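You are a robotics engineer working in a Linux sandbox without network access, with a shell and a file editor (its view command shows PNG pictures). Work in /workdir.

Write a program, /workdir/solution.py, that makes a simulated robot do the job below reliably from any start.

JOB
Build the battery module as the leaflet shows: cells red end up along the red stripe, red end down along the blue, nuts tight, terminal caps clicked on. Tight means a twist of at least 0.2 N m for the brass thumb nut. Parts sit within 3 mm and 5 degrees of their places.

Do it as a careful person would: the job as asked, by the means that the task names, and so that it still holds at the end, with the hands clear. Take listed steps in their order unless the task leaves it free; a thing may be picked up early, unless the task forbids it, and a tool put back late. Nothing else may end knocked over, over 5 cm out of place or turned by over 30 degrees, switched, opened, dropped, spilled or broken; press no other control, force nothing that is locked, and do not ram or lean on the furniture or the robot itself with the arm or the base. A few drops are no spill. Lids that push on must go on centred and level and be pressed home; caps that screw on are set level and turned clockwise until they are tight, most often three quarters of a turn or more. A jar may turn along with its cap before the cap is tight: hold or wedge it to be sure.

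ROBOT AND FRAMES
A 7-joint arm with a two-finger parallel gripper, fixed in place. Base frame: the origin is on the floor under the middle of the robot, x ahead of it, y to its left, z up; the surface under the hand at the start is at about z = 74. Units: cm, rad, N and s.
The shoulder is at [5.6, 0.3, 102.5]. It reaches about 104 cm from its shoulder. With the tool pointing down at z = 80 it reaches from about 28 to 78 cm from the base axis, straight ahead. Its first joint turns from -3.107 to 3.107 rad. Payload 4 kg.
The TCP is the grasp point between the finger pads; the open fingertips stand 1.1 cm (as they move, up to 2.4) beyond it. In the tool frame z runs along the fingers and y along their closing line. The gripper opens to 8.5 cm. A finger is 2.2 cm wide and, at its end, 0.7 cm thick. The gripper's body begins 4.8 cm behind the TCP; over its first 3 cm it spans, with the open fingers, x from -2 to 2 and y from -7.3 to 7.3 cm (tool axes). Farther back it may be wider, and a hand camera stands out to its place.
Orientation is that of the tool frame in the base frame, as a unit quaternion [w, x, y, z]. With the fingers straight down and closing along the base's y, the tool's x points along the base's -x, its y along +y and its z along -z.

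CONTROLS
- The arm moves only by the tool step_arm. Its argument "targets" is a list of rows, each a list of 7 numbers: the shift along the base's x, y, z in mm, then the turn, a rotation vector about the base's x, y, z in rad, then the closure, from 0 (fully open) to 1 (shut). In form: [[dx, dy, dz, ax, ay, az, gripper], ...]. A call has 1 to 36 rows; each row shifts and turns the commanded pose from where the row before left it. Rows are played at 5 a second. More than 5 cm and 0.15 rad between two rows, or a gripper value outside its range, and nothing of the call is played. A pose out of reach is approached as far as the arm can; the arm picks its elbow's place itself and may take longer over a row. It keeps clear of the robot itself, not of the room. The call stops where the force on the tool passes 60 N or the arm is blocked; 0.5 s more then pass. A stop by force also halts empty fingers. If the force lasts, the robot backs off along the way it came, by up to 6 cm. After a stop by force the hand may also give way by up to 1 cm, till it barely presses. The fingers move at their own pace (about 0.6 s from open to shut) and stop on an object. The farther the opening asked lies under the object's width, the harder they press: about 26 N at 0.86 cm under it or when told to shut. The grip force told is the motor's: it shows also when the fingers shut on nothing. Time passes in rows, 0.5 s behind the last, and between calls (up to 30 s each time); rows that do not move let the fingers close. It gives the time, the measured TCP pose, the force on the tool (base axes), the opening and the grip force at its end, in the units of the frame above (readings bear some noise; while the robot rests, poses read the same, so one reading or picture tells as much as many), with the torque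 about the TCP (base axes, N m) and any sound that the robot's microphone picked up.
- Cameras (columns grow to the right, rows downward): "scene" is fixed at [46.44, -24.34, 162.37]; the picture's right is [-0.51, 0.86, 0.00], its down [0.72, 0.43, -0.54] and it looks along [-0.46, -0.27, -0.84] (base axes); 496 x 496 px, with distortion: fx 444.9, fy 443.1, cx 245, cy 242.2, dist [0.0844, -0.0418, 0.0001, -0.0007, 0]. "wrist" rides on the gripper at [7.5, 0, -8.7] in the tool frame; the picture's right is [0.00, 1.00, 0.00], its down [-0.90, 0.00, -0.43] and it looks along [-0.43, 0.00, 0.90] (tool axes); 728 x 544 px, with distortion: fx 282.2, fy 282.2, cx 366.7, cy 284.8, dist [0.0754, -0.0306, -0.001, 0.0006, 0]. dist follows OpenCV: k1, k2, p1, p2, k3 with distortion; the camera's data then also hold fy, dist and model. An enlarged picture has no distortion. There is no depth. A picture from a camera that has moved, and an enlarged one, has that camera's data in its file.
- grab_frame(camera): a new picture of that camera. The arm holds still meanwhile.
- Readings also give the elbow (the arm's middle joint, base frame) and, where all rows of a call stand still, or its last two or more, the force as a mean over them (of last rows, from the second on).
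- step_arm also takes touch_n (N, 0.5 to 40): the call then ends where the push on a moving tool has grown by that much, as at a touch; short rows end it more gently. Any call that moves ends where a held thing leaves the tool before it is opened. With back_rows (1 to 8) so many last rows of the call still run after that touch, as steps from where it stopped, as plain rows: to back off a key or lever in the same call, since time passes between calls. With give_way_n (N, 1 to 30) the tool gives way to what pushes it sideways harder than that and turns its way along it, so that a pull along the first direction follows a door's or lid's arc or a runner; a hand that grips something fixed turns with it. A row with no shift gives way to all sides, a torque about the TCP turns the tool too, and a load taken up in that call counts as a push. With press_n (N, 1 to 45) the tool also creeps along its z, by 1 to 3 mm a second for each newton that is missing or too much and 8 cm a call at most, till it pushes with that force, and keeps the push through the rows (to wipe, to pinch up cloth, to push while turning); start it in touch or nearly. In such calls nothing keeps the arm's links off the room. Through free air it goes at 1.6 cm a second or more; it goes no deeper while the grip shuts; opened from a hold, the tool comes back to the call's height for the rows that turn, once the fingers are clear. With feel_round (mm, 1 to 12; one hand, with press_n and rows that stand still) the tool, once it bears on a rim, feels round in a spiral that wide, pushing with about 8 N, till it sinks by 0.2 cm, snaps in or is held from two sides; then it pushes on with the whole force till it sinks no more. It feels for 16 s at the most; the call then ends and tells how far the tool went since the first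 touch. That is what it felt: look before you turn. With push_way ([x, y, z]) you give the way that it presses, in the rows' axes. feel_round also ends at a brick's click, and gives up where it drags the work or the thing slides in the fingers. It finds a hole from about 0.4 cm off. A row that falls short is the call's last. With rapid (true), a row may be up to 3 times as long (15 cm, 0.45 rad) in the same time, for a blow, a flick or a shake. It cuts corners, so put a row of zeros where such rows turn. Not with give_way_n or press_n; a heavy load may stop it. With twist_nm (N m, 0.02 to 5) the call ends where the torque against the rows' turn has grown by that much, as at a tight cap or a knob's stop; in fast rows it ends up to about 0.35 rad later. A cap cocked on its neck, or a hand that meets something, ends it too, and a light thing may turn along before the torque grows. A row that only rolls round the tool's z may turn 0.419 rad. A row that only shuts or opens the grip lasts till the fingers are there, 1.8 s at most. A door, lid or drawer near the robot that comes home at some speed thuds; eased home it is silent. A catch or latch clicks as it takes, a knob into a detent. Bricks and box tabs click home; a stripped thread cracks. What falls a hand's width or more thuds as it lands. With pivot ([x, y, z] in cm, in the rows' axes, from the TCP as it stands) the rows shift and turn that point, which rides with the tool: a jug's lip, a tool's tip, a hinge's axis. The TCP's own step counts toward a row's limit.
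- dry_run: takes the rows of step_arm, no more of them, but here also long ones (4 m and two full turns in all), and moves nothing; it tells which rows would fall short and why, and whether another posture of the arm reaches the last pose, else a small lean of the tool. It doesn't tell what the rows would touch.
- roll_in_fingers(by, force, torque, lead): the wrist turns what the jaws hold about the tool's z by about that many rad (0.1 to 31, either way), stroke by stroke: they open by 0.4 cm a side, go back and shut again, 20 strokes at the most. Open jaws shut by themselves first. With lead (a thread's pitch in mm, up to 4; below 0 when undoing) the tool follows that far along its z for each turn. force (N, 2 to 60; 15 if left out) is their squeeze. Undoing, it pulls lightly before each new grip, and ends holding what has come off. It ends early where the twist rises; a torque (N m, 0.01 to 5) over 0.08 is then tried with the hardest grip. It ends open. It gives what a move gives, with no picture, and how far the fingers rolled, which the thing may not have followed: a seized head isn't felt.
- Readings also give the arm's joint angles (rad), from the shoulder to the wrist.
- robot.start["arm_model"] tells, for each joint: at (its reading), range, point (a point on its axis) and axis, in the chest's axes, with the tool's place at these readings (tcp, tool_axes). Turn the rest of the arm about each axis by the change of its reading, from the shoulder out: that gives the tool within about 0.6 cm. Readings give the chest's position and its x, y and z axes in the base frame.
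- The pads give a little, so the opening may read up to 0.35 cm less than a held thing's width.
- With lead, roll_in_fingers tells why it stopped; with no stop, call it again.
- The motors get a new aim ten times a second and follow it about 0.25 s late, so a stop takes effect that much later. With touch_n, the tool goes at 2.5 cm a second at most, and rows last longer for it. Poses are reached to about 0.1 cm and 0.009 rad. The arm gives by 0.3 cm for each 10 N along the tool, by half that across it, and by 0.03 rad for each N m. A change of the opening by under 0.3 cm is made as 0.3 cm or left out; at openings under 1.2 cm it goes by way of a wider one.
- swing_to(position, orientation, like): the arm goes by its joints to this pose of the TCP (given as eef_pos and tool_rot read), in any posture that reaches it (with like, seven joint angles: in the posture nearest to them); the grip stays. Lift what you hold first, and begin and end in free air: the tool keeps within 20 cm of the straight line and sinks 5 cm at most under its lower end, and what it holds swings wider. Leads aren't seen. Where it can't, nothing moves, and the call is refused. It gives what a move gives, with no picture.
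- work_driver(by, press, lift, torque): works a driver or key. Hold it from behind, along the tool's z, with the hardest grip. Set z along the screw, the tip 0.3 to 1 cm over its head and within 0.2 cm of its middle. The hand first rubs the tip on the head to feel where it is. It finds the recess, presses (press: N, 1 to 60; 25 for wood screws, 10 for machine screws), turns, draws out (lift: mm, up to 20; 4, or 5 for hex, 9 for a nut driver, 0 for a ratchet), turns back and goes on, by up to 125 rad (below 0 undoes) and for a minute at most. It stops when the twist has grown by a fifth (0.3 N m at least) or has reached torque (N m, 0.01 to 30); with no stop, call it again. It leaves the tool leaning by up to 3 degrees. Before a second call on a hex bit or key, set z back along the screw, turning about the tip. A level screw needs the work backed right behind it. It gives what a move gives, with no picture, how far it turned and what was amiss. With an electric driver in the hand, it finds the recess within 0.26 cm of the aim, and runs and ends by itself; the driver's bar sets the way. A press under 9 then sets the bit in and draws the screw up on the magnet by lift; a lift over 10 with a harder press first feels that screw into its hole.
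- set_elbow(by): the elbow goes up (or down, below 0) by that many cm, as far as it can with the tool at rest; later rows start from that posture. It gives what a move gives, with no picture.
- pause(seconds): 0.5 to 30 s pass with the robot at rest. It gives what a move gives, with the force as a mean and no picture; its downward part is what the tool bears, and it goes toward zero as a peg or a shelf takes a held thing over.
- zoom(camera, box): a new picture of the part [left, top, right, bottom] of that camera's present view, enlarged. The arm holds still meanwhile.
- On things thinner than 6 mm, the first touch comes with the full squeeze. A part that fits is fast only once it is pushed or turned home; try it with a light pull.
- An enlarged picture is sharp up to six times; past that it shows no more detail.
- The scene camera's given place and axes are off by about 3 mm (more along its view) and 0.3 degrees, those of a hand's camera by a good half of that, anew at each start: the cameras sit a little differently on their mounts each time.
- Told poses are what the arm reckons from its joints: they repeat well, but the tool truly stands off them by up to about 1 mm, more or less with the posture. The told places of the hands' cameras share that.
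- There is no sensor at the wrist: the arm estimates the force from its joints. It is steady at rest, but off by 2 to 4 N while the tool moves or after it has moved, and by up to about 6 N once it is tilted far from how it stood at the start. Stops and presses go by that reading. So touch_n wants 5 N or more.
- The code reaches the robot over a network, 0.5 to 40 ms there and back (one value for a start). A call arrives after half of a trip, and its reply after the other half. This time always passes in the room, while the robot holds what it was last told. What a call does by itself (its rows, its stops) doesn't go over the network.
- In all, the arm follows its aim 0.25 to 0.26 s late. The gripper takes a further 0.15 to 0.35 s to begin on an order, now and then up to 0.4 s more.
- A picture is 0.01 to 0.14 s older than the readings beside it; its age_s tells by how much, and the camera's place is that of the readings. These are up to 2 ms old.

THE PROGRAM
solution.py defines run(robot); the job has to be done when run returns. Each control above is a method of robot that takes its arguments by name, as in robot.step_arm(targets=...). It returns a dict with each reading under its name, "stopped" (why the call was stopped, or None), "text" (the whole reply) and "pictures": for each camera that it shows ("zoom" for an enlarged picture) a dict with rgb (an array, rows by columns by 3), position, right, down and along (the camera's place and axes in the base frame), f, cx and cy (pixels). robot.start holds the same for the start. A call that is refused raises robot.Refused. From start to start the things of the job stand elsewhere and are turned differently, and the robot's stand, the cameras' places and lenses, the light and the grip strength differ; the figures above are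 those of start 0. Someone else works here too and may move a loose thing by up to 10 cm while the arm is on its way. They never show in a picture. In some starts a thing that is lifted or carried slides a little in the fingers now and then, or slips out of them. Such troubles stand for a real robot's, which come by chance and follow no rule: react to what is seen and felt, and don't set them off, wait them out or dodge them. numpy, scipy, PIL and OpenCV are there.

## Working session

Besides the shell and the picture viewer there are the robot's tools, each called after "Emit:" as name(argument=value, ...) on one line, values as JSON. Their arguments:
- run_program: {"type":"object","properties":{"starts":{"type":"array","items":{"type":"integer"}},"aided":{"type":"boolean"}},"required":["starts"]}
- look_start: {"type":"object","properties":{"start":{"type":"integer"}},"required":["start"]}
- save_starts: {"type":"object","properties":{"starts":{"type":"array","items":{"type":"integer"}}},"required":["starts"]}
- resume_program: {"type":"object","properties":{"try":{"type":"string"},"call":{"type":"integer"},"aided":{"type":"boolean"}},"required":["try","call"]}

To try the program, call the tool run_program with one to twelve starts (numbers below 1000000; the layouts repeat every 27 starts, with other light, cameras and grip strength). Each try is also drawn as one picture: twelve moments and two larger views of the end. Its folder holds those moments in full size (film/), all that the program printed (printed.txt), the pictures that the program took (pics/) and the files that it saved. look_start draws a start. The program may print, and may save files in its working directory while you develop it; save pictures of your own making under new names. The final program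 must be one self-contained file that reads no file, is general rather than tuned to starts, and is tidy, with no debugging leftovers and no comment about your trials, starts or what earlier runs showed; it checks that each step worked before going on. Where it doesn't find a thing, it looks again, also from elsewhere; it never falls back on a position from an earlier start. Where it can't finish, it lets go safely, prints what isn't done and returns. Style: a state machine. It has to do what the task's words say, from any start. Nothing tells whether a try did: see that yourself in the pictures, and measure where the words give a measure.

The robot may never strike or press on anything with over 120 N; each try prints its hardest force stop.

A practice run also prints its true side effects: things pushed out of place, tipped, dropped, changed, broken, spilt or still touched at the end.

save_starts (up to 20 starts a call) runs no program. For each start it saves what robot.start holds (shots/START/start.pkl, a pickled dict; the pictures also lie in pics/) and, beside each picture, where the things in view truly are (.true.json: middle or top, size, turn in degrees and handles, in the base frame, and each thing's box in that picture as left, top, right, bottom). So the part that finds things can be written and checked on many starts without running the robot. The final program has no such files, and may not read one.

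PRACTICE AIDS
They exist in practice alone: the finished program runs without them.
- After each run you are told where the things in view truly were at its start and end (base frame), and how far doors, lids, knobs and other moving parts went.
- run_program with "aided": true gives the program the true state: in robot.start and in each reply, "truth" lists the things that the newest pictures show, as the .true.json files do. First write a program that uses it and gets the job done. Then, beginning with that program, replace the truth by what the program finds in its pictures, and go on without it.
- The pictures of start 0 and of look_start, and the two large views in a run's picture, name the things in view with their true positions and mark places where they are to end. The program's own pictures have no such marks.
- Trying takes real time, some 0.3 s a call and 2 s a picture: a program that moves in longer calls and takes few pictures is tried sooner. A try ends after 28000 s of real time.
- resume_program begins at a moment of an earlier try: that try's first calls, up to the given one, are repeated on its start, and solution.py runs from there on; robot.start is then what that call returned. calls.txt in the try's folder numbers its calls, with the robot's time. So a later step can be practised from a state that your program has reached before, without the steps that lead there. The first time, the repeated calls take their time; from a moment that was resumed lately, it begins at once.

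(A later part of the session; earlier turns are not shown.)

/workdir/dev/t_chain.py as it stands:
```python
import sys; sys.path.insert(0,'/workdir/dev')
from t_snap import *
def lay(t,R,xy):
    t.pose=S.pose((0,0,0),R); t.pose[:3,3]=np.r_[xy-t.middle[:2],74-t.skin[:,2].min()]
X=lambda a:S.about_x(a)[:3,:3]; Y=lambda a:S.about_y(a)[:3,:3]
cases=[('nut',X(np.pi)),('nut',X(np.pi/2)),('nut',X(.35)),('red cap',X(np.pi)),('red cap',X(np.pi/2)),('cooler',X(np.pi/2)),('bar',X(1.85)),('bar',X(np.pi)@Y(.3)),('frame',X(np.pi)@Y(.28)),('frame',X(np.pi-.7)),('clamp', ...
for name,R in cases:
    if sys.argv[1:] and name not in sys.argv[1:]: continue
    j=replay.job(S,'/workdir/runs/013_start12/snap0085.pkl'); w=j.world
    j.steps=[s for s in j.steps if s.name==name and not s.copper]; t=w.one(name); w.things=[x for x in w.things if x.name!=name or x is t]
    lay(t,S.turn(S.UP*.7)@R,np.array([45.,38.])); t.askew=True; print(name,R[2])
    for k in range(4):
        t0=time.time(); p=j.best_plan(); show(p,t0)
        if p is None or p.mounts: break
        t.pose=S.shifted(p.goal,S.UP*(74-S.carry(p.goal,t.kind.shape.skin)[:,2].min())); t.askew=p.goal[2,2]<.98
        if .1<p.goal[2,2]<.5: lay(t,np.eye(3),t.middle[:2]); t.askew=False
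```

```bash
cd /workdir; ls runs/013_start12/snap* | head -3; sed -i "s#snap0085#$(basename $(ls runs/013_start12/snap* | head -1) .pkl)#" dev/t_chain.py; python dev/t_chain.py
```

```text
runs/013_start12/snap0016.pkl
runs/013_start12/snap0035.pkl
runs/013_start12/snap0053.pkl
nut [ 0.  0. -1.]
  plan nut [45.  38.  74.5] to [47.39 37.27 75.4 ] side [-0.26  0.97  0.  ] cost 13.33 w 2.6 open 4.0 z [ 0.35 -0.74 -0.57] way [0. 0. 1.] c [0.   0.   0.85] 0.7s
  plan nut [46.96 38.07 75.27] to [47.   43.   74.18] side [-0. -0. -1.] cost 10.26 w 2.6 open 4.0 z [ 0.27 -0.51 -0.82] way [0. 0. 1.] c [0.  0.  0.9] 0.6s
  plan nut [47.   43.   74.91] mounts cost 0.75 w 2.6 open 4.0 z [ 0. -0. -1.] way [0. 0. 1.] c [0.  0.  0.9] 0.1s
nut [0. 1. 0.]
  plan nut [45.   38.   75.25] to [47.   43.   74.18] side [-0. -0. -1.] cost 10.23 w 2.6 open 4.0 z [-0.37  0.44 -0.82] way [0. 0. 1.] c [0.  0.  0.9] 0.7s
  plan nut [47.   43.   74.91] mounts cost 0.75 w 2.6 open 4.0 z [-0. -0. -1.] way [0. 0. 1.] c [0.  0.  0.9] 0.1s
nut [0.   0.34 0.94]
  plan nut [45.   38.   75.14] to [47. 33. 74.] side [-0. -0. -1.] cost 7.69 w 2.6 open 4.0 z [-0.2   0.24 -0.95] way [0. 0. 1.] c [0.  0.  0.9] 0.8s
  plan nut [47.   33.   74.91] mounts cost 0.74 w 2.6 open 4.0 z [ 0. -0. -1.] way [0. 0. 1.] c [0.  0.  0.9] 0.1s
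red cap [ 0.  0. -1.]
  plan red cap [45.   38.   74.67] to [47.49 42.53 75.08] side [-0.71  0.71  0.  ] cost 14.90 w 1.5 open 2.9 z [-0.05 -0.57 -0.82] way [0. 0. 1.] c [0.   0.   0.29] 0.7s
  plan red cap [47.   43.   74.75] to [47.   43.   74.34] side [-0. -0. -1.] cost 10.62 w 1.5 open 2.9 z [ 0.59 -0.57 -0.57] way [0. 0. 1.] c [0.   0.   0.96] 0.5s
  plan red cap [47.   43.   74.67] mounts cost 0.50 w 1.5 open 2.9 z [-0. -0. -1.] way [0. 0. 1.] c [0.  0.  0.9] 0.1s
red cap [0. 1. 0.]
  plan red cap [45.   38.   74.71] to [47.   43.   74.34] side [-0. -0. -1.] cost 11.17 w 1.5 open 2.9 z [-0.37  0.44 -0.82] way [0. 0. 1.] c [0.   0.   1.06] 0.7s
  plan red cap [47.   43.   74.67] mounts cost 0.50 w 1.5 open 2.9 z [-0. -0. -1.] way [0. 0. 1.] c [0.  0.  0.9] 0.1s
cooler [0. 1. 0.]
  plan cooler [45.  38.  74.8] to [47.66 43.26 74.8 ] side [ 0. -1.  0.] cost 9.19 w 2.6 open 4.0 z [ 0. -0. -1.] way [0. 0. 1.] c [0.  0.  1.3] 0.9s
  plan cooler [48.  42.  74.8] to [49.26 42.34 79.2 ] side [1. 0. 0.] cost 13.19 w 2.6 open 4.0 z [ 0.55  0.15 -0.82] way [0. 0. 1.] c [-0.03  0.19  1.3 ] 0.4s
  plan cooler [48.  42.  79.2] to [44. 50. 74.] side [-0. -0. -1.] cost 10.62 w 1.6 open 3.0 z [ 0.55  0.15 -0.82] way [0. 0. 1.] c [-3.92  0.    1.69] 0.4s
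  plan cooler [44.  50.  75.3] mounts cost 1.19 w 1.6 open 3.0 z [ 0. -0. -1.] way [0. 0. 1.] c [0.  0.  1.6] 0.0s
bar [ 0.    0.96 -0.28]
  plan bar [45.   38.   74.92] to [38.37 53.85 76.5 ] side [0. 0. 1.] cost 19.22 w 1.2 open 2.6 z [ 0.37 -0.44 -0.82] way [0. 0. 1.] c [2.6 0.  0.9] 0.7s
  plan bar [38.37 53.85 76.35] to [46.42 45.64 79.6 ] side [ 0.97  0.   -0.26] cost 18.84 w 1.55 open 3.0 z [ 0.8   0.19 -0.57] way [0. 0. 1.] c [-4.08  0.    0.15] 0.3s
  plan bar [46.31 45.73 74.15] mounts cost 0.95 w 1.2 open 2.6 z [-0.  0. -1.] way [0. 0. 1.] c [2.6 0.  1.1] 0.1s
bar [ 0.3   0.   -0.96]
  plan bar [45.   38.   75.86] to [47.85 42.15 79.6 ] side [-0.97  0.   -0.26] cost 12.82 w 1.55 open 3.0 z [-0.44 -0.37 -0.82] way [0. 0. 1.] c [-2.83  0.    0.14] 0.3s
  plan bar [47.95 42.05 74.15] mounts cost 0.94 w 1.2 open 2.6 z [-0.  0. -1.] way [0. 0. 1.] c [2.6 0.  1.1] 0.1s
frame [ 0.28  0.   -0.96]
  plan frame [45.   38.   76.86] to [44.  51.  77.1] side [0. 0. 1.] cost 11.79 w 6.0 open 7.4 z [ 0. -0. -1.] way [0. 0. 1.] c [0.67 0.   0.45] 1.9s
  plan frame [44.   51.   76.65] to [46.58 47.37 82.5 ] side [-0.97  0.   -0.26] cost 13.44 w 6.0 open 7.4 z [-0.66  0.49 -0.57] way [0. 0. 1.] c [6.22 0.   0.43] 0.5s
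  plan frame [46.91 47.08 74.45] mounts cost 0.67 w 1.7 open 3.1 z [ 0. -0. -1.] way [0. 0. 1.] c [0.  0.  2.2] 0.1s
frame [ 0.    0.64 -0.76]
  plan frame [45.   38.   76.55] to [46.  46.  77.1] side [0. 0. 1.] cost 12.58 w 1.7 open 3.1 z [ 0.37 -0.44 -0.82] way [0. 0. 1.] c [0.   0.   1.85] 1.6s
  plan frame [46.   46.   76.65] to [47.61 41.4  82.5 ] side [-0.97  0.   -0.26] cost 12.67 w 6.0 open 7.4 z [-0.27  0.77 -0.57] way [0. 0. 1.] c [7.06 0.   0.43] 0.7s
  plan frame [47.91 41.09 74.45] mounts cost 0.68 w 1.7 open 3.1 z [ 0. -0. -1.] way [0. 0. 1.] c [0.  0.  2.2] 0.1s
clamp [ 0.  0. -1.]
  plan clamp [45.  38.  74.4] to [47.  41.  74.8] side [0. 0. 1.] cost 11.19 w 5.4 open 6.8 z [ 0. -0. -1.] way [0. 0. 1.] c [0.7 0.  0.3] 0.4s
  plan clamp [47.  41.  74.4] to [47.73 42.27 82.5 ] side [-0.97  0.   -0.26] cost 13.25 w 5.4 open 6.8 z [-0.71  0.41 -0.57] way [0. 0. 1.] c [-0.71  0.    0.22] 0.3s
  plan clamp [48.  42.  74.4] mounts cost 0.58 w 5.4 open 6.8 z [ 0. -0. -1.] way [0. 0. 1.] c [0.   0.   0.45] 0.0s
```

```bash
cd /workdir && ls && wc -l src/*
```

```text
dev
out
pics
runs
shots
solution.py
src
start0
tools
   234 src/10_core.py
   325 src/20_shapes.py
   378 src/30_vision.py
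   345 src/40_world.py
   222 src/50_arm.py
   450 src/60_plan.py
   675 src/70_job.py
  2629 total
```

```bash
cd /workdir && cat src/10_core* src/20_shapes*
```

```text
"""Builds the battery module of the leaflet with one arm and its cameras.

Lengths are in cm, angles in rad, forces in N. A pose is a 4x4 matrix.

Parts are found by their colours and measured by fitting their edges. Each one is
taken with a grip that suits both its present and its final place, measured again
in the fingers, lowered by touch and checked in a picture.
"""
import functools
import itertools
import re
from dataclasses import dataclass, field, replace

import cv2
import numpy as np
from scipy.optimize import least_squares
from scipy.spatial.transform import Rotation

UP = np.array([0.0, 0.0, 1.0])
TABLE = 74.0


# ---------------------------------------------------------------- poses and solids

def turn(vector):
    return Rotation.from_rotvec(vector).as_matrix()


def turn_vector(matrix):
    return Rotation.from_matrix(matrix).as_rotvec()


def pose(place=(0, 0, 0), axes=None):
    result = np.eye(4)
    result[:3, 3] = place
    if axes is not None:
        result[:3, :3] = axes
    return result


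def at(x=0.0, y=0.0, z=0.0, yaw=0.0):
    return pose((x, y, z), turn(UP * yaw))


def about_x(angle):
    return pose(axes=turn([angle, 0, 0]))


def about_y(angle):
    return pose(axes=turn([0, angle, 0]))


def inverse(T):
    return pose(-T[:3, :3].T @ T[:3, 3], T[:3, :3].T)


def carry(T, points):
    return np.asarray(points) @ T[:3, :3].T + T[:3, 3]


def shifted(T, shift):
    return pose(T[:3, 3] + shift, T[:3, :3])


def yaw_of(T):
    return np.arctan2(T[1, 0], T[0, 0])


def wrap(angle):
    return (angle + np.pi) % (2 * np.pi) - np.pi


def unit(vectors):
    vectors = np.asarray(vectors, float)
    return vectors / np.maximum(np.linalg.norm(vectors, axis=-1, keepdims=True), 1e-9)


def distance(a, b):
    return float(np.linalg.norm(np.subtract(a, b)))


def angle_between(a, b):
    return float(np.arccos(np.clip(unit(a) @ unit(b), -1, 1)))


def lean_between(A, B):
    """Angle by which two poses are turned against each other."""
    return float(np.linalg.norm(turn_vector(B[:3, :3] @ A[:3, :3].T)))


def blend(A, B, share):
    """The pose at this share of the way from A to B."""
    spin = turn_vector(B[:3, :3] @ A[:3, :3].T)
    return pose(A[:3, 3] + share * (B[:3, 3] - A[:3, 3]), turn(share * spin) @ A[:3, :3])


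def shortest_turn(a, b):
    """Rotation vector that takes direction a to direction b."""
    return unit(np.cross(a, b)) * angle_between(a, b)


def ramp(values, zero, one):
    return np.clip((values - zero) / (one - zero), 0, 1)


class Solids:
    """A set of boxes and cylinders (round about their own z)."""

    def __init__(self, poses=(), halves=(), rounds=()):
        self.poses = np.reshape(poses, (-1, 4, 4)).astype(float)
        self.halves = np.reshape(halves, (-1, 3)).astype(float)
        self.rounds = np.array(rounds, bool)

    def __add__(self, other):
        return Solids(np.concatenate([self.poses, other.poses]),
                      np.concatenate([self.halves, other.halves]),
                      np.concatenate([self.rounds, other.rounds]))

    def __iter__(self):
        return zip(self.poses, self.halves, self.rounds)

    @staticmethod
    def box(low, high, is_round=False):
        return Solids(pose(np.add(low, high) / 2), np.abs(np.subtract(high, low)) / 2, [is_round])

    def moved(self, T):
        return Solids(T @ self.poses, self.halves, self.rounds)

    def hulls(self, grow=0.0):
        """Corner points of each solid."""
        angles = np.arange(12) * np.pi / 6
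        disc = [(np.cos(a), np.sin(a), z) for a in angles for z in (-1, 1)]
        cube = list(itertools.product((-1, 1), repeat=3))
        return [carry(T, np.array(disc if is_round else cube) * (half + grow)) for T, half, is_round in self]

    def skin(self, pitch):
        """Points spread over the surfaces."""
        points = []
        for T, half, is_round in self:
            axes = [np.linspace(-1, 1, int(np.ceil(2 * h / pitch)) + 1) for h in half]
            grid = np.stack(np.meshgrid(*axes), -1).reshape(-1, 3)
            grid = grid[np.abs(grid).max(1) > 0.999]
            if is_round:
                grid[:, :2] /= np.maximum(1, np.linalg.norm(grid[:, :2], axis=1, keepdims=True))
            points.append(carry(T, grid * half))
        return np.concatenate(points)

    def gap(self, points, limit=5.0):
        """Distance of each point from the nearest solid (negative inside), up to limit."""
        flat = np.reshape(points, (-1, 3))
        low, high = flat.min(0) - limit, flat.max(0) + limit
        gaps = np.full(len(flat), limit)
        for T, half, is_round in self:
            extent = np.abs(T[:3, :3]) @ half
            if np.any(T[:3, 3] + extent < low) or np.any(T[:3, 3] - extent > high):
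                continue
            local = np.abs((flat - T[:3, 3]) @ T[:3, :3])
            if is_round:
                out = np.c_[np.hypot(local[:, 0], local[:, 1]) - half[0], local[:, 2] - half[2]]
            else:
                out = local - half
            gaps = np.minimum(gaps, np.linalg.norm(np.maximum(out, 0), axis=1) + np.minimum(out.max(1), 0))
        return gaps.reshape(np.shape(points)[:-1])

    def crossed(self, starts, ends, grow=-0.03):
        """Which of the segments pass through a solid."""
        starts, ends = np.broadcast_arrays(starts, ends)
        hit = np.zeros(len(starts), bool)
        for T, half, is_round in self:
            half = np.maximum(half + grow, 0.01)
            origin = (starts - T[:3, 3]) @ T[:3, :3]
            way = (ends - starts) @ T[:3, :3]
            way[np.abs(way) < 1e-9] = 1e-9
            near, far = (-half * np.sign(way) - origin) / way, (half * np.sign(way) - origin) / way
            enter, leave = np.maximum(near.max(1), 0), np.minimum(far.min(1), 1)
            if is_round:
                speed = (way[:, :2] ** 2).sum(1)
                closest = -(origin[:, :2] * way[:, :2]).sum(1) / speed
                along = np.clip(closest, enter, np.maximum(enter, leave))
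                inside = ((origin[:, :2] + along[:, None] * way[:, :2]) ** 2).sum(1) < half[0] ** 2
                hit |= (enter < leave) & inside
            else:
                hit |= enter < leave
        return hit


# ---------------------------------------------------------------- the hand's body

FULL_OPENING = 8.52
CAMERA = (7.5, 0.0, -8.7)


def tip_depth(opening):
    """How far the fingertips stand beyond the TCP."""
    return 2.45 - 0.0237 * (opening - 1) ** 2


def finger_solids(opening):
    tip, inner = tip_depth(opening), opening / 2
    solids = Solids()
    for side in (1, -1):
        solids += Solids.box((-1.1, side * inner, tip - 0.7), (1.1, side * (inner + 0.7), tip))
        solids += Solids.box((-1.1, side * inner, tip - 4.2), (1.1, side * (inner + 1.35), tip - 0.7))
    return solids


def knuckle_solids(opening):
    tip, inner = tip_depth(opening), opening / 2
    solids = Solids.box((-2.0, -min(inner + 5.6, 7.3), -8.0), (2.0, min(inner + 5.6, 7.3), -4.8))
    for side in (1, -1):
        solids += Solids.box((-1.9, side * max(inner - 1.0, 0), -4.8),
                             (1.9, side * min(inner + 3.6, 7.3), tip - 4.0))
    return solids


def hand_in_sight(opening):
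    """The parts of the hand that the wrist camera sees."""
    tip, inner = tip_depth(opening), opening / 2
    solids = finger_solids(opening) + palm_solids() + Solids.box((-2.0, -4.0, -9.0), (2.0, 4.0, -5.5))
    for side in (1, -1):
        solids += Solids.box((-1.4, side * (inner + 0.1), -5.5), (1.4, side * min(inner + 3.2, 7.3), tip - 4.7))
        solids += Solids.box((-1.9, side * min(inner + 0.1, 2.6), -9.0), (1.9, side * min(inner + 4.1, 7.6), -4.8))
    return solids


def palm_solids():
    return Solids.box((-3.8, -4.3, -14.0), (3.8, 4.3, -7.8))


def wrist_solids():
    return (Solids.box((3.8, -2.6, -12.5), (10.3, 2.6, -8.0))
            + Solids.box((3.5, -4.7, -18.0), (8.6, 4.7, -13.5))
            + Solids.box((-6.1, -2.6, -12.5), (-3.5, 2.6, -8.0))
            + Solids.box((-4.7, -4.7, -35.0), (4.7, 4.7, -14.0), True))


# ---------------------------------------------------------------- the parts

SOCKETS = [(x, y) for y in (1.8, -1.8) for x in (-3.9, -1.3, 1.3, 3.9)]
TRAY_HOLES = [(x, y) for y in (2.4, -2.4) for x in (-5.4, -1.8, 1.8, 5.4)]
CELL_LENGTH, CELL_RADIUS = 6.5, 0.9
POST_X, POST_TOP = 7.6, 10.0
RED_END_DOWN = at(z=CELL_LENGTH) @ about_x(np.pi)


def sphere_directions(count):
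    index = np.arange(count) + 0.5
    z, angle = 1 - 2 * index / count, index * np.pi * (3 - np.sqrt(5))
    return np.c_[np.sqrt(1 - z * z) * np.cos(angle), np.sqrt(1 - z * z) * np.sin(angle), z]


DIRECTIONS = sphere_directions(400)


def circle(x, y, z, radius, count):
    angles = (np.arange(count) + 0.5) * 2 * np.pi / count
    return np.c_[x + radius * np.cos(angles), y + radius * np.sin(angles), np.full(count, z)]


def lattice(xs, ys, zs):
    return np.stack(np.meshgrid(xs, ys, zs), -1).reshape(-1, 3).astype(float)


def border(length, width, z, pitch, corner=0.0):
    """Points along the sides of a rectangle, and the sides' directions."""
    xs, ys = (np.linspace(corner - size / 2, size / 2 - corner, max(3, int(size / pitch)))
              for size in (length, width))
    long_sides, ends = lattice(xs, (-width / 2, width / 2), z), lattice((-length / 2, length / 2), ys, z)
    ways = [(1, 0, 0)] * len(long_sides) + [(0, 1, 0)] * len(ends)
    return np.vstack([long_sides, ends]), np.array(ways, float)


class Shape:
    """What a part looks like: solids, edges, round walls and patches of colour."""

    def __init__(self):
        self.solids = Solids()
        self.edges = np.zeros((0, 7))        # point, direction, weight
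        self.walls = []                      # pose, radius and length of each cylinder
        self.patches = []                    # colour, points, whether they lie beside the part

    def add_edges(self, points, ways, weight):
        self.edges = np.vstack([self.edges, np.c_[points, ways, np.full(len(points), weight)]])

    def ring(self, x, y, z, radius, weight=1.0):
        points = circle(x, y, z, radius, 16 if radius < 0.5 else 28)
        self.add_edges(points, np.cross(UP, unit(points - (x, y, z))), weight)

    def outline(self, length, width, z, corner, y=0.0, weight=1.0):
        points, ways = border(length, width, z, 0.4, corner)
        self.add_edges(points + (0, y, 0), ways, weight)

    def slab(self, length, width, bottom, top, corner):
        self.solids += Solids.box((-length / 2, -width / 2, bottom), (length / 2, width / 2, top))
        self.outline(length, width, top, corner)
        self.outline(length, width, bottom, corner, weight=0.4)

    def rod(self, x, y, bottom, top, radius, top_radius=None):
        chamfer = 0.0 if top_radius is None else radius - top_radius
        self.solids += Solids.box((x - radius, y - radius, bottom), (x + radius, y + radius, top - chamfer), True)
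        self.walls.append((at(x, y, bottom), radius, top - chamfer - bottom))
        self.ring(x, y, top, radius - chamfer)
        self.ring(x, y, bottom, radius, 0.4)

    def paint(self, colour, *points):
        self.patches.append((colour, np.vstack(points), False))

    def surround(self, *points, colour='ground'):
        self.patches.append((colour, np.vstack(points), True))

    def include(self, other, T):
        """Adds another part's solids and edges."""
        self.solids += other.solids.moved(T)
        self.edges = np.vstack([self.edges, np.c_[carry(T, other.edges[:, :3]),
                                                  other.edges[:, 3:6] @ T[:3, :3].T, other.edges[:, 6]]])
        self.walls += [(T @ place, radius, length) for place, radius, length in other.walls]

    def edges_from(self, eye):
        """The fixed edges and the outlines of the round walls, as seen from eye."""
        edges = [self.edges]
        for T, radius, length in self.walls:
            x, y, _ = carry(inverse(T), eye)
            if np.hypot(x, y) > 1.3 * radius:
                heights = np.linspace(0.12, 0.88, max(3, int(length / 0.22))) * length
                for side in (1, -1):
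                    angle = np.arctan2(y, x) + side * np.arccos(radius / np.hypot(x, y))
                    points = carry(T, lattice(radius * np.cos(angle), radius * np.sin(angle), heights))
                    edges.append(np.c_[points, np.tile([*T[:3, 2], 1.0], (len(points), 1))])
        return np.vstack(edges)

    def skin(self):
        return self.solids.skin(0.6)

    def spots(self):
        return np.vstack([points for _, points, _ in self.patches])

    def sight(self):
        """For each of DIRECTIONS, which spots show their colour."""
        columns = []
        for _, points, beside in self.patches:
            starts, rays = np.tile(points, (len(DIRECTIONS), 1)), np.repeat(DIRECTIONS * 60, len(points), 0)
            if beside:
                hidden = self.solids.crossed(starts - rays, starts + rays, 0.2)
            else:
                hidden = self.solids.crossed(starts + rays / 120, starts + rays, 0.15)
            columns.append(~hidden.reshape(len(DIRECTIONS), -1))
        return np.hstack(columns)


def away_from(points, holes, radius):
    return points[np.all(np.linalg.norm(points[:, None, :2] - np.array(holes), axis=2) > radius, axis=1)]


def spread(half, count):
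    return np.linspace(-half, half, count)


def base_shape():
    shape = Shape()
    shape.slab(19.6, 10.0, 0, 1.2, 1.0)
    shape.slab(11.6, 6.2, 1.2, 3.6, 0.6)
    for x, y in SOCKETS:
        shape.ring(x, y, 3.47, 0.93, 0.6)
    for side in (1, -1):
        shape.outline(11.6, 1.4, 1.2, 0.15, y=4.0 * side)
        shape.rod(2.6 * side, 0, 3.6, 4.5, 0.29, 0.2)
        shape.rod(POST_X * side, 0, 1.2, 7.0, 0.6)
        shape.rod(POST_X * side, 0, 7.0, POST_TOP, 0.3, 0.2)
    shape.paint('dark', lattice(spread(5.3, 7), (-2.6, -1.0, 1.0, 2.6), 3.6))
    shape.paint('metal', lattice((-9.1, -6.6, 6.6, 9.1), (-4.3, -2.2, 2.2, 4.3), 1.2))
    stripe = lattice((-5.2, -4.4, -3.6, 3.6, 4.4, 5.2), (3.75, 4.3), 1.2)
    shape.paint('blue', stripe)
    shape.paint('red', stripe * (1, -1, 1))
    shape.surround(border(21.0, 11.4, (0.1, 1.2), 2.5)[0])
    return shape


def cooler_shape():
    shape = Shape()
    shape.slab(10.4, 1.3, 0, 2.6, 0.3)
    shape.solids += Solids.box((-5.0, -0.8, 0.1), (5.0, 0.8, 2.5))
    for side in (1, -1):
        shape.ring(2.6 * side, 0, 2.6, 0.42, 2.0)
        shape.ring(2.6 * side, 0, 2.48, 0.3, 0.5)
        for z in (0.1, 2.5):
            points = lattice(spread(4.7, 24), 0.8 * side, z)
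            shape.add_edges(points, np.tile((1.0, 0, 0), (len(points), 1)), 0.5)
    shape.paint('metal', lattice((-4.8, -3.8, -1.4, 0, 1.4, 3.8, 4.8), (-0.3, 0.3), (0, 2.6)))
    shape.paint('metal or blue', lattice(spread(4.4, 6), (-0.8, 0.8), (0.7, 1.9)))
    shape.surround(border(11.4, 2.6, (0.1, 2.6), 1.3)[0])
    return shape


def cell_shape():
    shape = Shape()
    shape.rod(0, 0, 0, CELL_LENGTH, CELL_RADIUS)
    shape.edges[:, 6] = 1.0
    shape.ring(0, 0, CELL_LENGTH, 0.66)
    shape.ring(0, 0, CELL_LENGTH, 0.405, 0.5)
    shape.ring(0, 0, 0, 0.736)
    shape.paint('green', *(circle(0, 0, z, CELL_RADIUS, 8) for z in (0.5, 1.4, 2.6, 3.8)))
    shape.paint('not red', circle(0, 0, 0, 0.8, 8))
    shape.paint('red', circle(0, 0, 6.0, CELL_RADIUS, 10), circle(0, 0, CELL_LENGTH, 0.78, 10))
    shape.paint('not cell', circle(0, 0, 0, 0.35, 6), circle(0, 0, CELL_LENGTH, 0.3, 6))
    shape.surround(*(circle(0, 0, z, 1.35, 10) for z in (0, 3.25, CELL_LENGTH)), colour='not cell')
    return shape


def frame_shape():
    shape = Shape()
    shape.slab(17.6, 6.0, 0, 0.9, 0.7)
    shape.rod(0, 0, 0.9, 3.2, 0.85, 0.75)
    for x, y in SOCKETS:
        shape.ring(x, y, 0.9, 0.95)
    for side in (1, -1):
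        shape.ring(POST_X * side, 0, 0.9, 0.32, 2.0)
    top = lattice(spread(8.2, 12), (-2.5, -0.4, 0.4, 2.5), 0.9)
    shape.paint('orange', away_from(away_from(top, SOCKETS, 1.25), [(-POST_X, 0), (POST_X, 0)], 0.65))
    shape.surround(border(18.8, 7.2, (0, 0.9), 2.0)[0])
    return shape


def bar_shape():
    shape = Shape()
    shape.slab(11.6, 1.55, 0, 0.3, 0.4)
    shape.rod(2.6, 0, 0.3, 1.6, 0.6, 0.52)
    shape.rod(2.6, 0, 1.6, 2.6, 0.3, 0.2)
    for side in (1, -1):
        shape.ring(5.2 * side, 0, 0.3, 0.235, 2.0)
    shape.paint('bar', away_from(lattice(spread(5.4, 12), (-0.45, 0.45), 0.3), [(2.6, 0)], 0.8))
    shape.surround(border(12.5, 2.45, 0.15, 1.0)[0])
    return shape


def clamp_shape():
    shape = Shape()
    shape.slab(17.6, 5.4, 0, 0.8, 0.7)
    shape.ring(0, 0, 0.8, 0.955)
    for side in (1, -1):
        shape.ring(2.6 * side, -1.8 * side, 0.8, 0.645)
        shape.ring(POST_X * side, 0, 0.8, 0.31, 2.0)
    holes = [(0, 0), (2.6, -1.8), (-2.6, 1.8), (POST_X, 0), (-POST_X, 0)]
    shape.paint('yellow', away_from(lattice(spread(8.2, 10), (-2.2, 0, 2.2), 0.8), holes, 1.2))
    shape.surround(border(18.8, 6.6, (0, 0.8), 2.0)[0])
    return shape


def nut_shape():
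    shape = Shape()
    shape.rod(0, 0, 0.48, 1.4, 1.275, 1.205)
    shape.solids += Solids.box((-0.9, -0.9, 0), (0.9, 0.9, 1.4), True)
    shape.ring(0, 0, 1.315, 1.275, 0.4)
    shape.ring(0, 0, 1.4, 0.347, 2.0)
    shape.paint('yellow', *(circle(0, 0, z, r, 10) for z, r in ((1.4, 0.9), (0.9, 1.29), (0, 0.6))))
    shape.surround(circle(0, 0, 0.2, 1.75, 14), circle(0, 0, 1.4, 1.75, 14))
    return shape


def cap_shape(colour):
    shape = Shape()
    shape.rod(0, 0, 0, 1.5, 0.75, 0.6)
    shape.ring(0, 0, 1.35, 0.75, 0.7)
    shape.paint(colour, circle(0, 0, 1.5, 0.4, 8), circle(0, 0, 0.5, 0.75, 10), circle(0, 0, 1.0, 0.75, 10),
                circle(0, 0, 0, 0.55, 8))
    shape.surround(circle(0, 0, 0, 1.2, 12), circle(0, 0, 1.4, 1.2, 12))
    return shape


def tray_shape():
    shape = Shape()
    shape.slab(14.8, 8.8, 0, 2.4, 0.6)
    for x, y in TRAY_HOLES:
        shape.ring(x, y, 2.4, 0.97, 0.5)
    top = lattice((-6.9, -3.6, 0, 3.6, 6.9), (-3.9, -1.3, 0, 1.3, 3.9), 2.4)
    shape.paint('metal or cell', top)
    shape.paint('metal', top)
    shape.surround(border(16.0, 10.0, (0, 2.4), 2.0)[0], colour='ground or cell')
    return shape


def rack_shape():
    shape = Shape()
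    shape.solids += Solids.box((-6.2, -0.6, 0), (6.2, 0.6, 0.8))
    for side in (1, -1):
        rail = Shape()
        rail.slab(0.95, 16.8, 0, 1.2, 0.2)
        shape.include(rail, at(6.2 * side))
    shape.paint('blue', lattice((-6.2, 6.2), spread(7.8, 11), 1.2))
    shape.paint('blue', lattice(spread(4.8, 7), 0, 0.8))
    shape.surround(lattice((-7.5, -4.9, 4.9, 7.5), (-7.5, -5, -2.5, 2.5, 5, 7.5), 0.6),
                   lattice((-6.2, 6.2), (-9.2, 9.2), 0.6), lattice((-3, 0, 3), (-1.5, 1.5), 0.4), colour='table')
    return shape


def leaflet_shape():
    """The stand with the leaflet. Its origin is the middle of the front foot; it leans toward +y."""
    face = Shape()
    face.solids += Solids.box((-21.2, 0, -0.4), (21.2, 29.7, 0))
    face.outline(42.4, 29.7, 0, 0.5, y=14.85)
    lean = about_x(1.1)
    shape = Shape()
    shape.include(face, lean)
    shape.solids += Solids.box((-21.2, 6.0, 0), (21.2, 19.0, 11.0))
    shape.paint('not table', carry(lean, lattice(spread(20.0, 11), (0.9, 5.0, 12.0), 0)))
    shape.paint('paper', carry(lean, lattice(spread(20.0, 14), (0.6, 2.0), 0)))
    shape.surround(lattice(spread(20.0, 14), -1.0, 0))
    shape.surround(lattice((-22.6, 22.6), (0, 0.7, 1.5), 0))
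    return shape


@dataclass(frozen=True)
class Kind:
    shape: Shape
    count: int
    seed: tuple             # colour by which it is sought, and the heights at which that shows
    rests: tuple            # the poses in which it can stand or lie on the table
    span: float             # turn about the vertical after which it looks the same
    radius: float

    @property
    def pitch(self):
        """Spacing of the places at which it is sought."""
        return float(np.clip(0.1 * self.radius, 0.4, 1.2))


def on_side(radius):
    return at(z=radius) @ about_y(np.pi / 2)


UPRIGHT = np.eye(4)
KINDS = {
    'leaflet': Kind(leaflet_shape(), 1, ('paper', (0.0,)), (UPRIGHT,), 2 * np.pi, 22.0),
    'base': Kind(base_shape(), 1, ('dark', (3.6,)), (UPRIGHT,), 2 * np.pi, 11.0),
    'frame': Kind(frame_shape(), 1, ('orange', (1.5,)), (at(z=0.6),), np.pi, 9.3),
    'clamp': Kind(clamp_shape(), 1, ('yellow', (2.0,)), (at(z=1.2),), np.pi, 9.2),
    'tray': Kind(tray_shape(), 1, ('metal or cell', (2.4,)), (UPRIGHT,), np.pi, 8.6),
    'cell': Kind(cell_shape(), 8, ('cell', (0.9, 3.5, 6.5)), (UPRIGHT, RED_END_DOWN, on_side(0.9)), 0.0, 0.9),
    'cooler': Kind(cooler_shape(), 1, ('metal', (2.6,)), (UPRIGHT,), np.pi, 5.3),
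    'bar': Kind(bar_shape(), 2, ('bar', (0.3,)), (UPRIGHT,), np.pi, 5.9),
    'nut': Kind(nut_shape(), 2, ('yellow', (1.4,)), (UPRIGHT,), 0.0, 1.3),
    'red cap': Kind(cap_shape('red'), 1, ('red', (1.3,)), (UPRIGHT,), 0.0, 0.75),
    'black cap': Kind(cap_shape('dark'), 1, ('dark', (1.3,)), (UPRIGHT,), 0.0, 0.75),
    'rack': Kind(rack_shape(), 1, ('blue', (0.8,)), (UPRIGHT,), np.pi, 10.5),
}

# The colour by which a part is sought when it has gone astray, then the patches that look like it.
HUES = {
    'cooler': ('metal or blue', 'metal', 'blue', 'bar'),
    'cell': ('green',),
    'frame': ('orange', 'bar'),
    'bar': ('bar', 'metal', 'orange'),
    'clamp': ('yellow',),
    'nut': ('brass',),
    'red cap': ('red',),
    'black cap': ('dark',),
}
```

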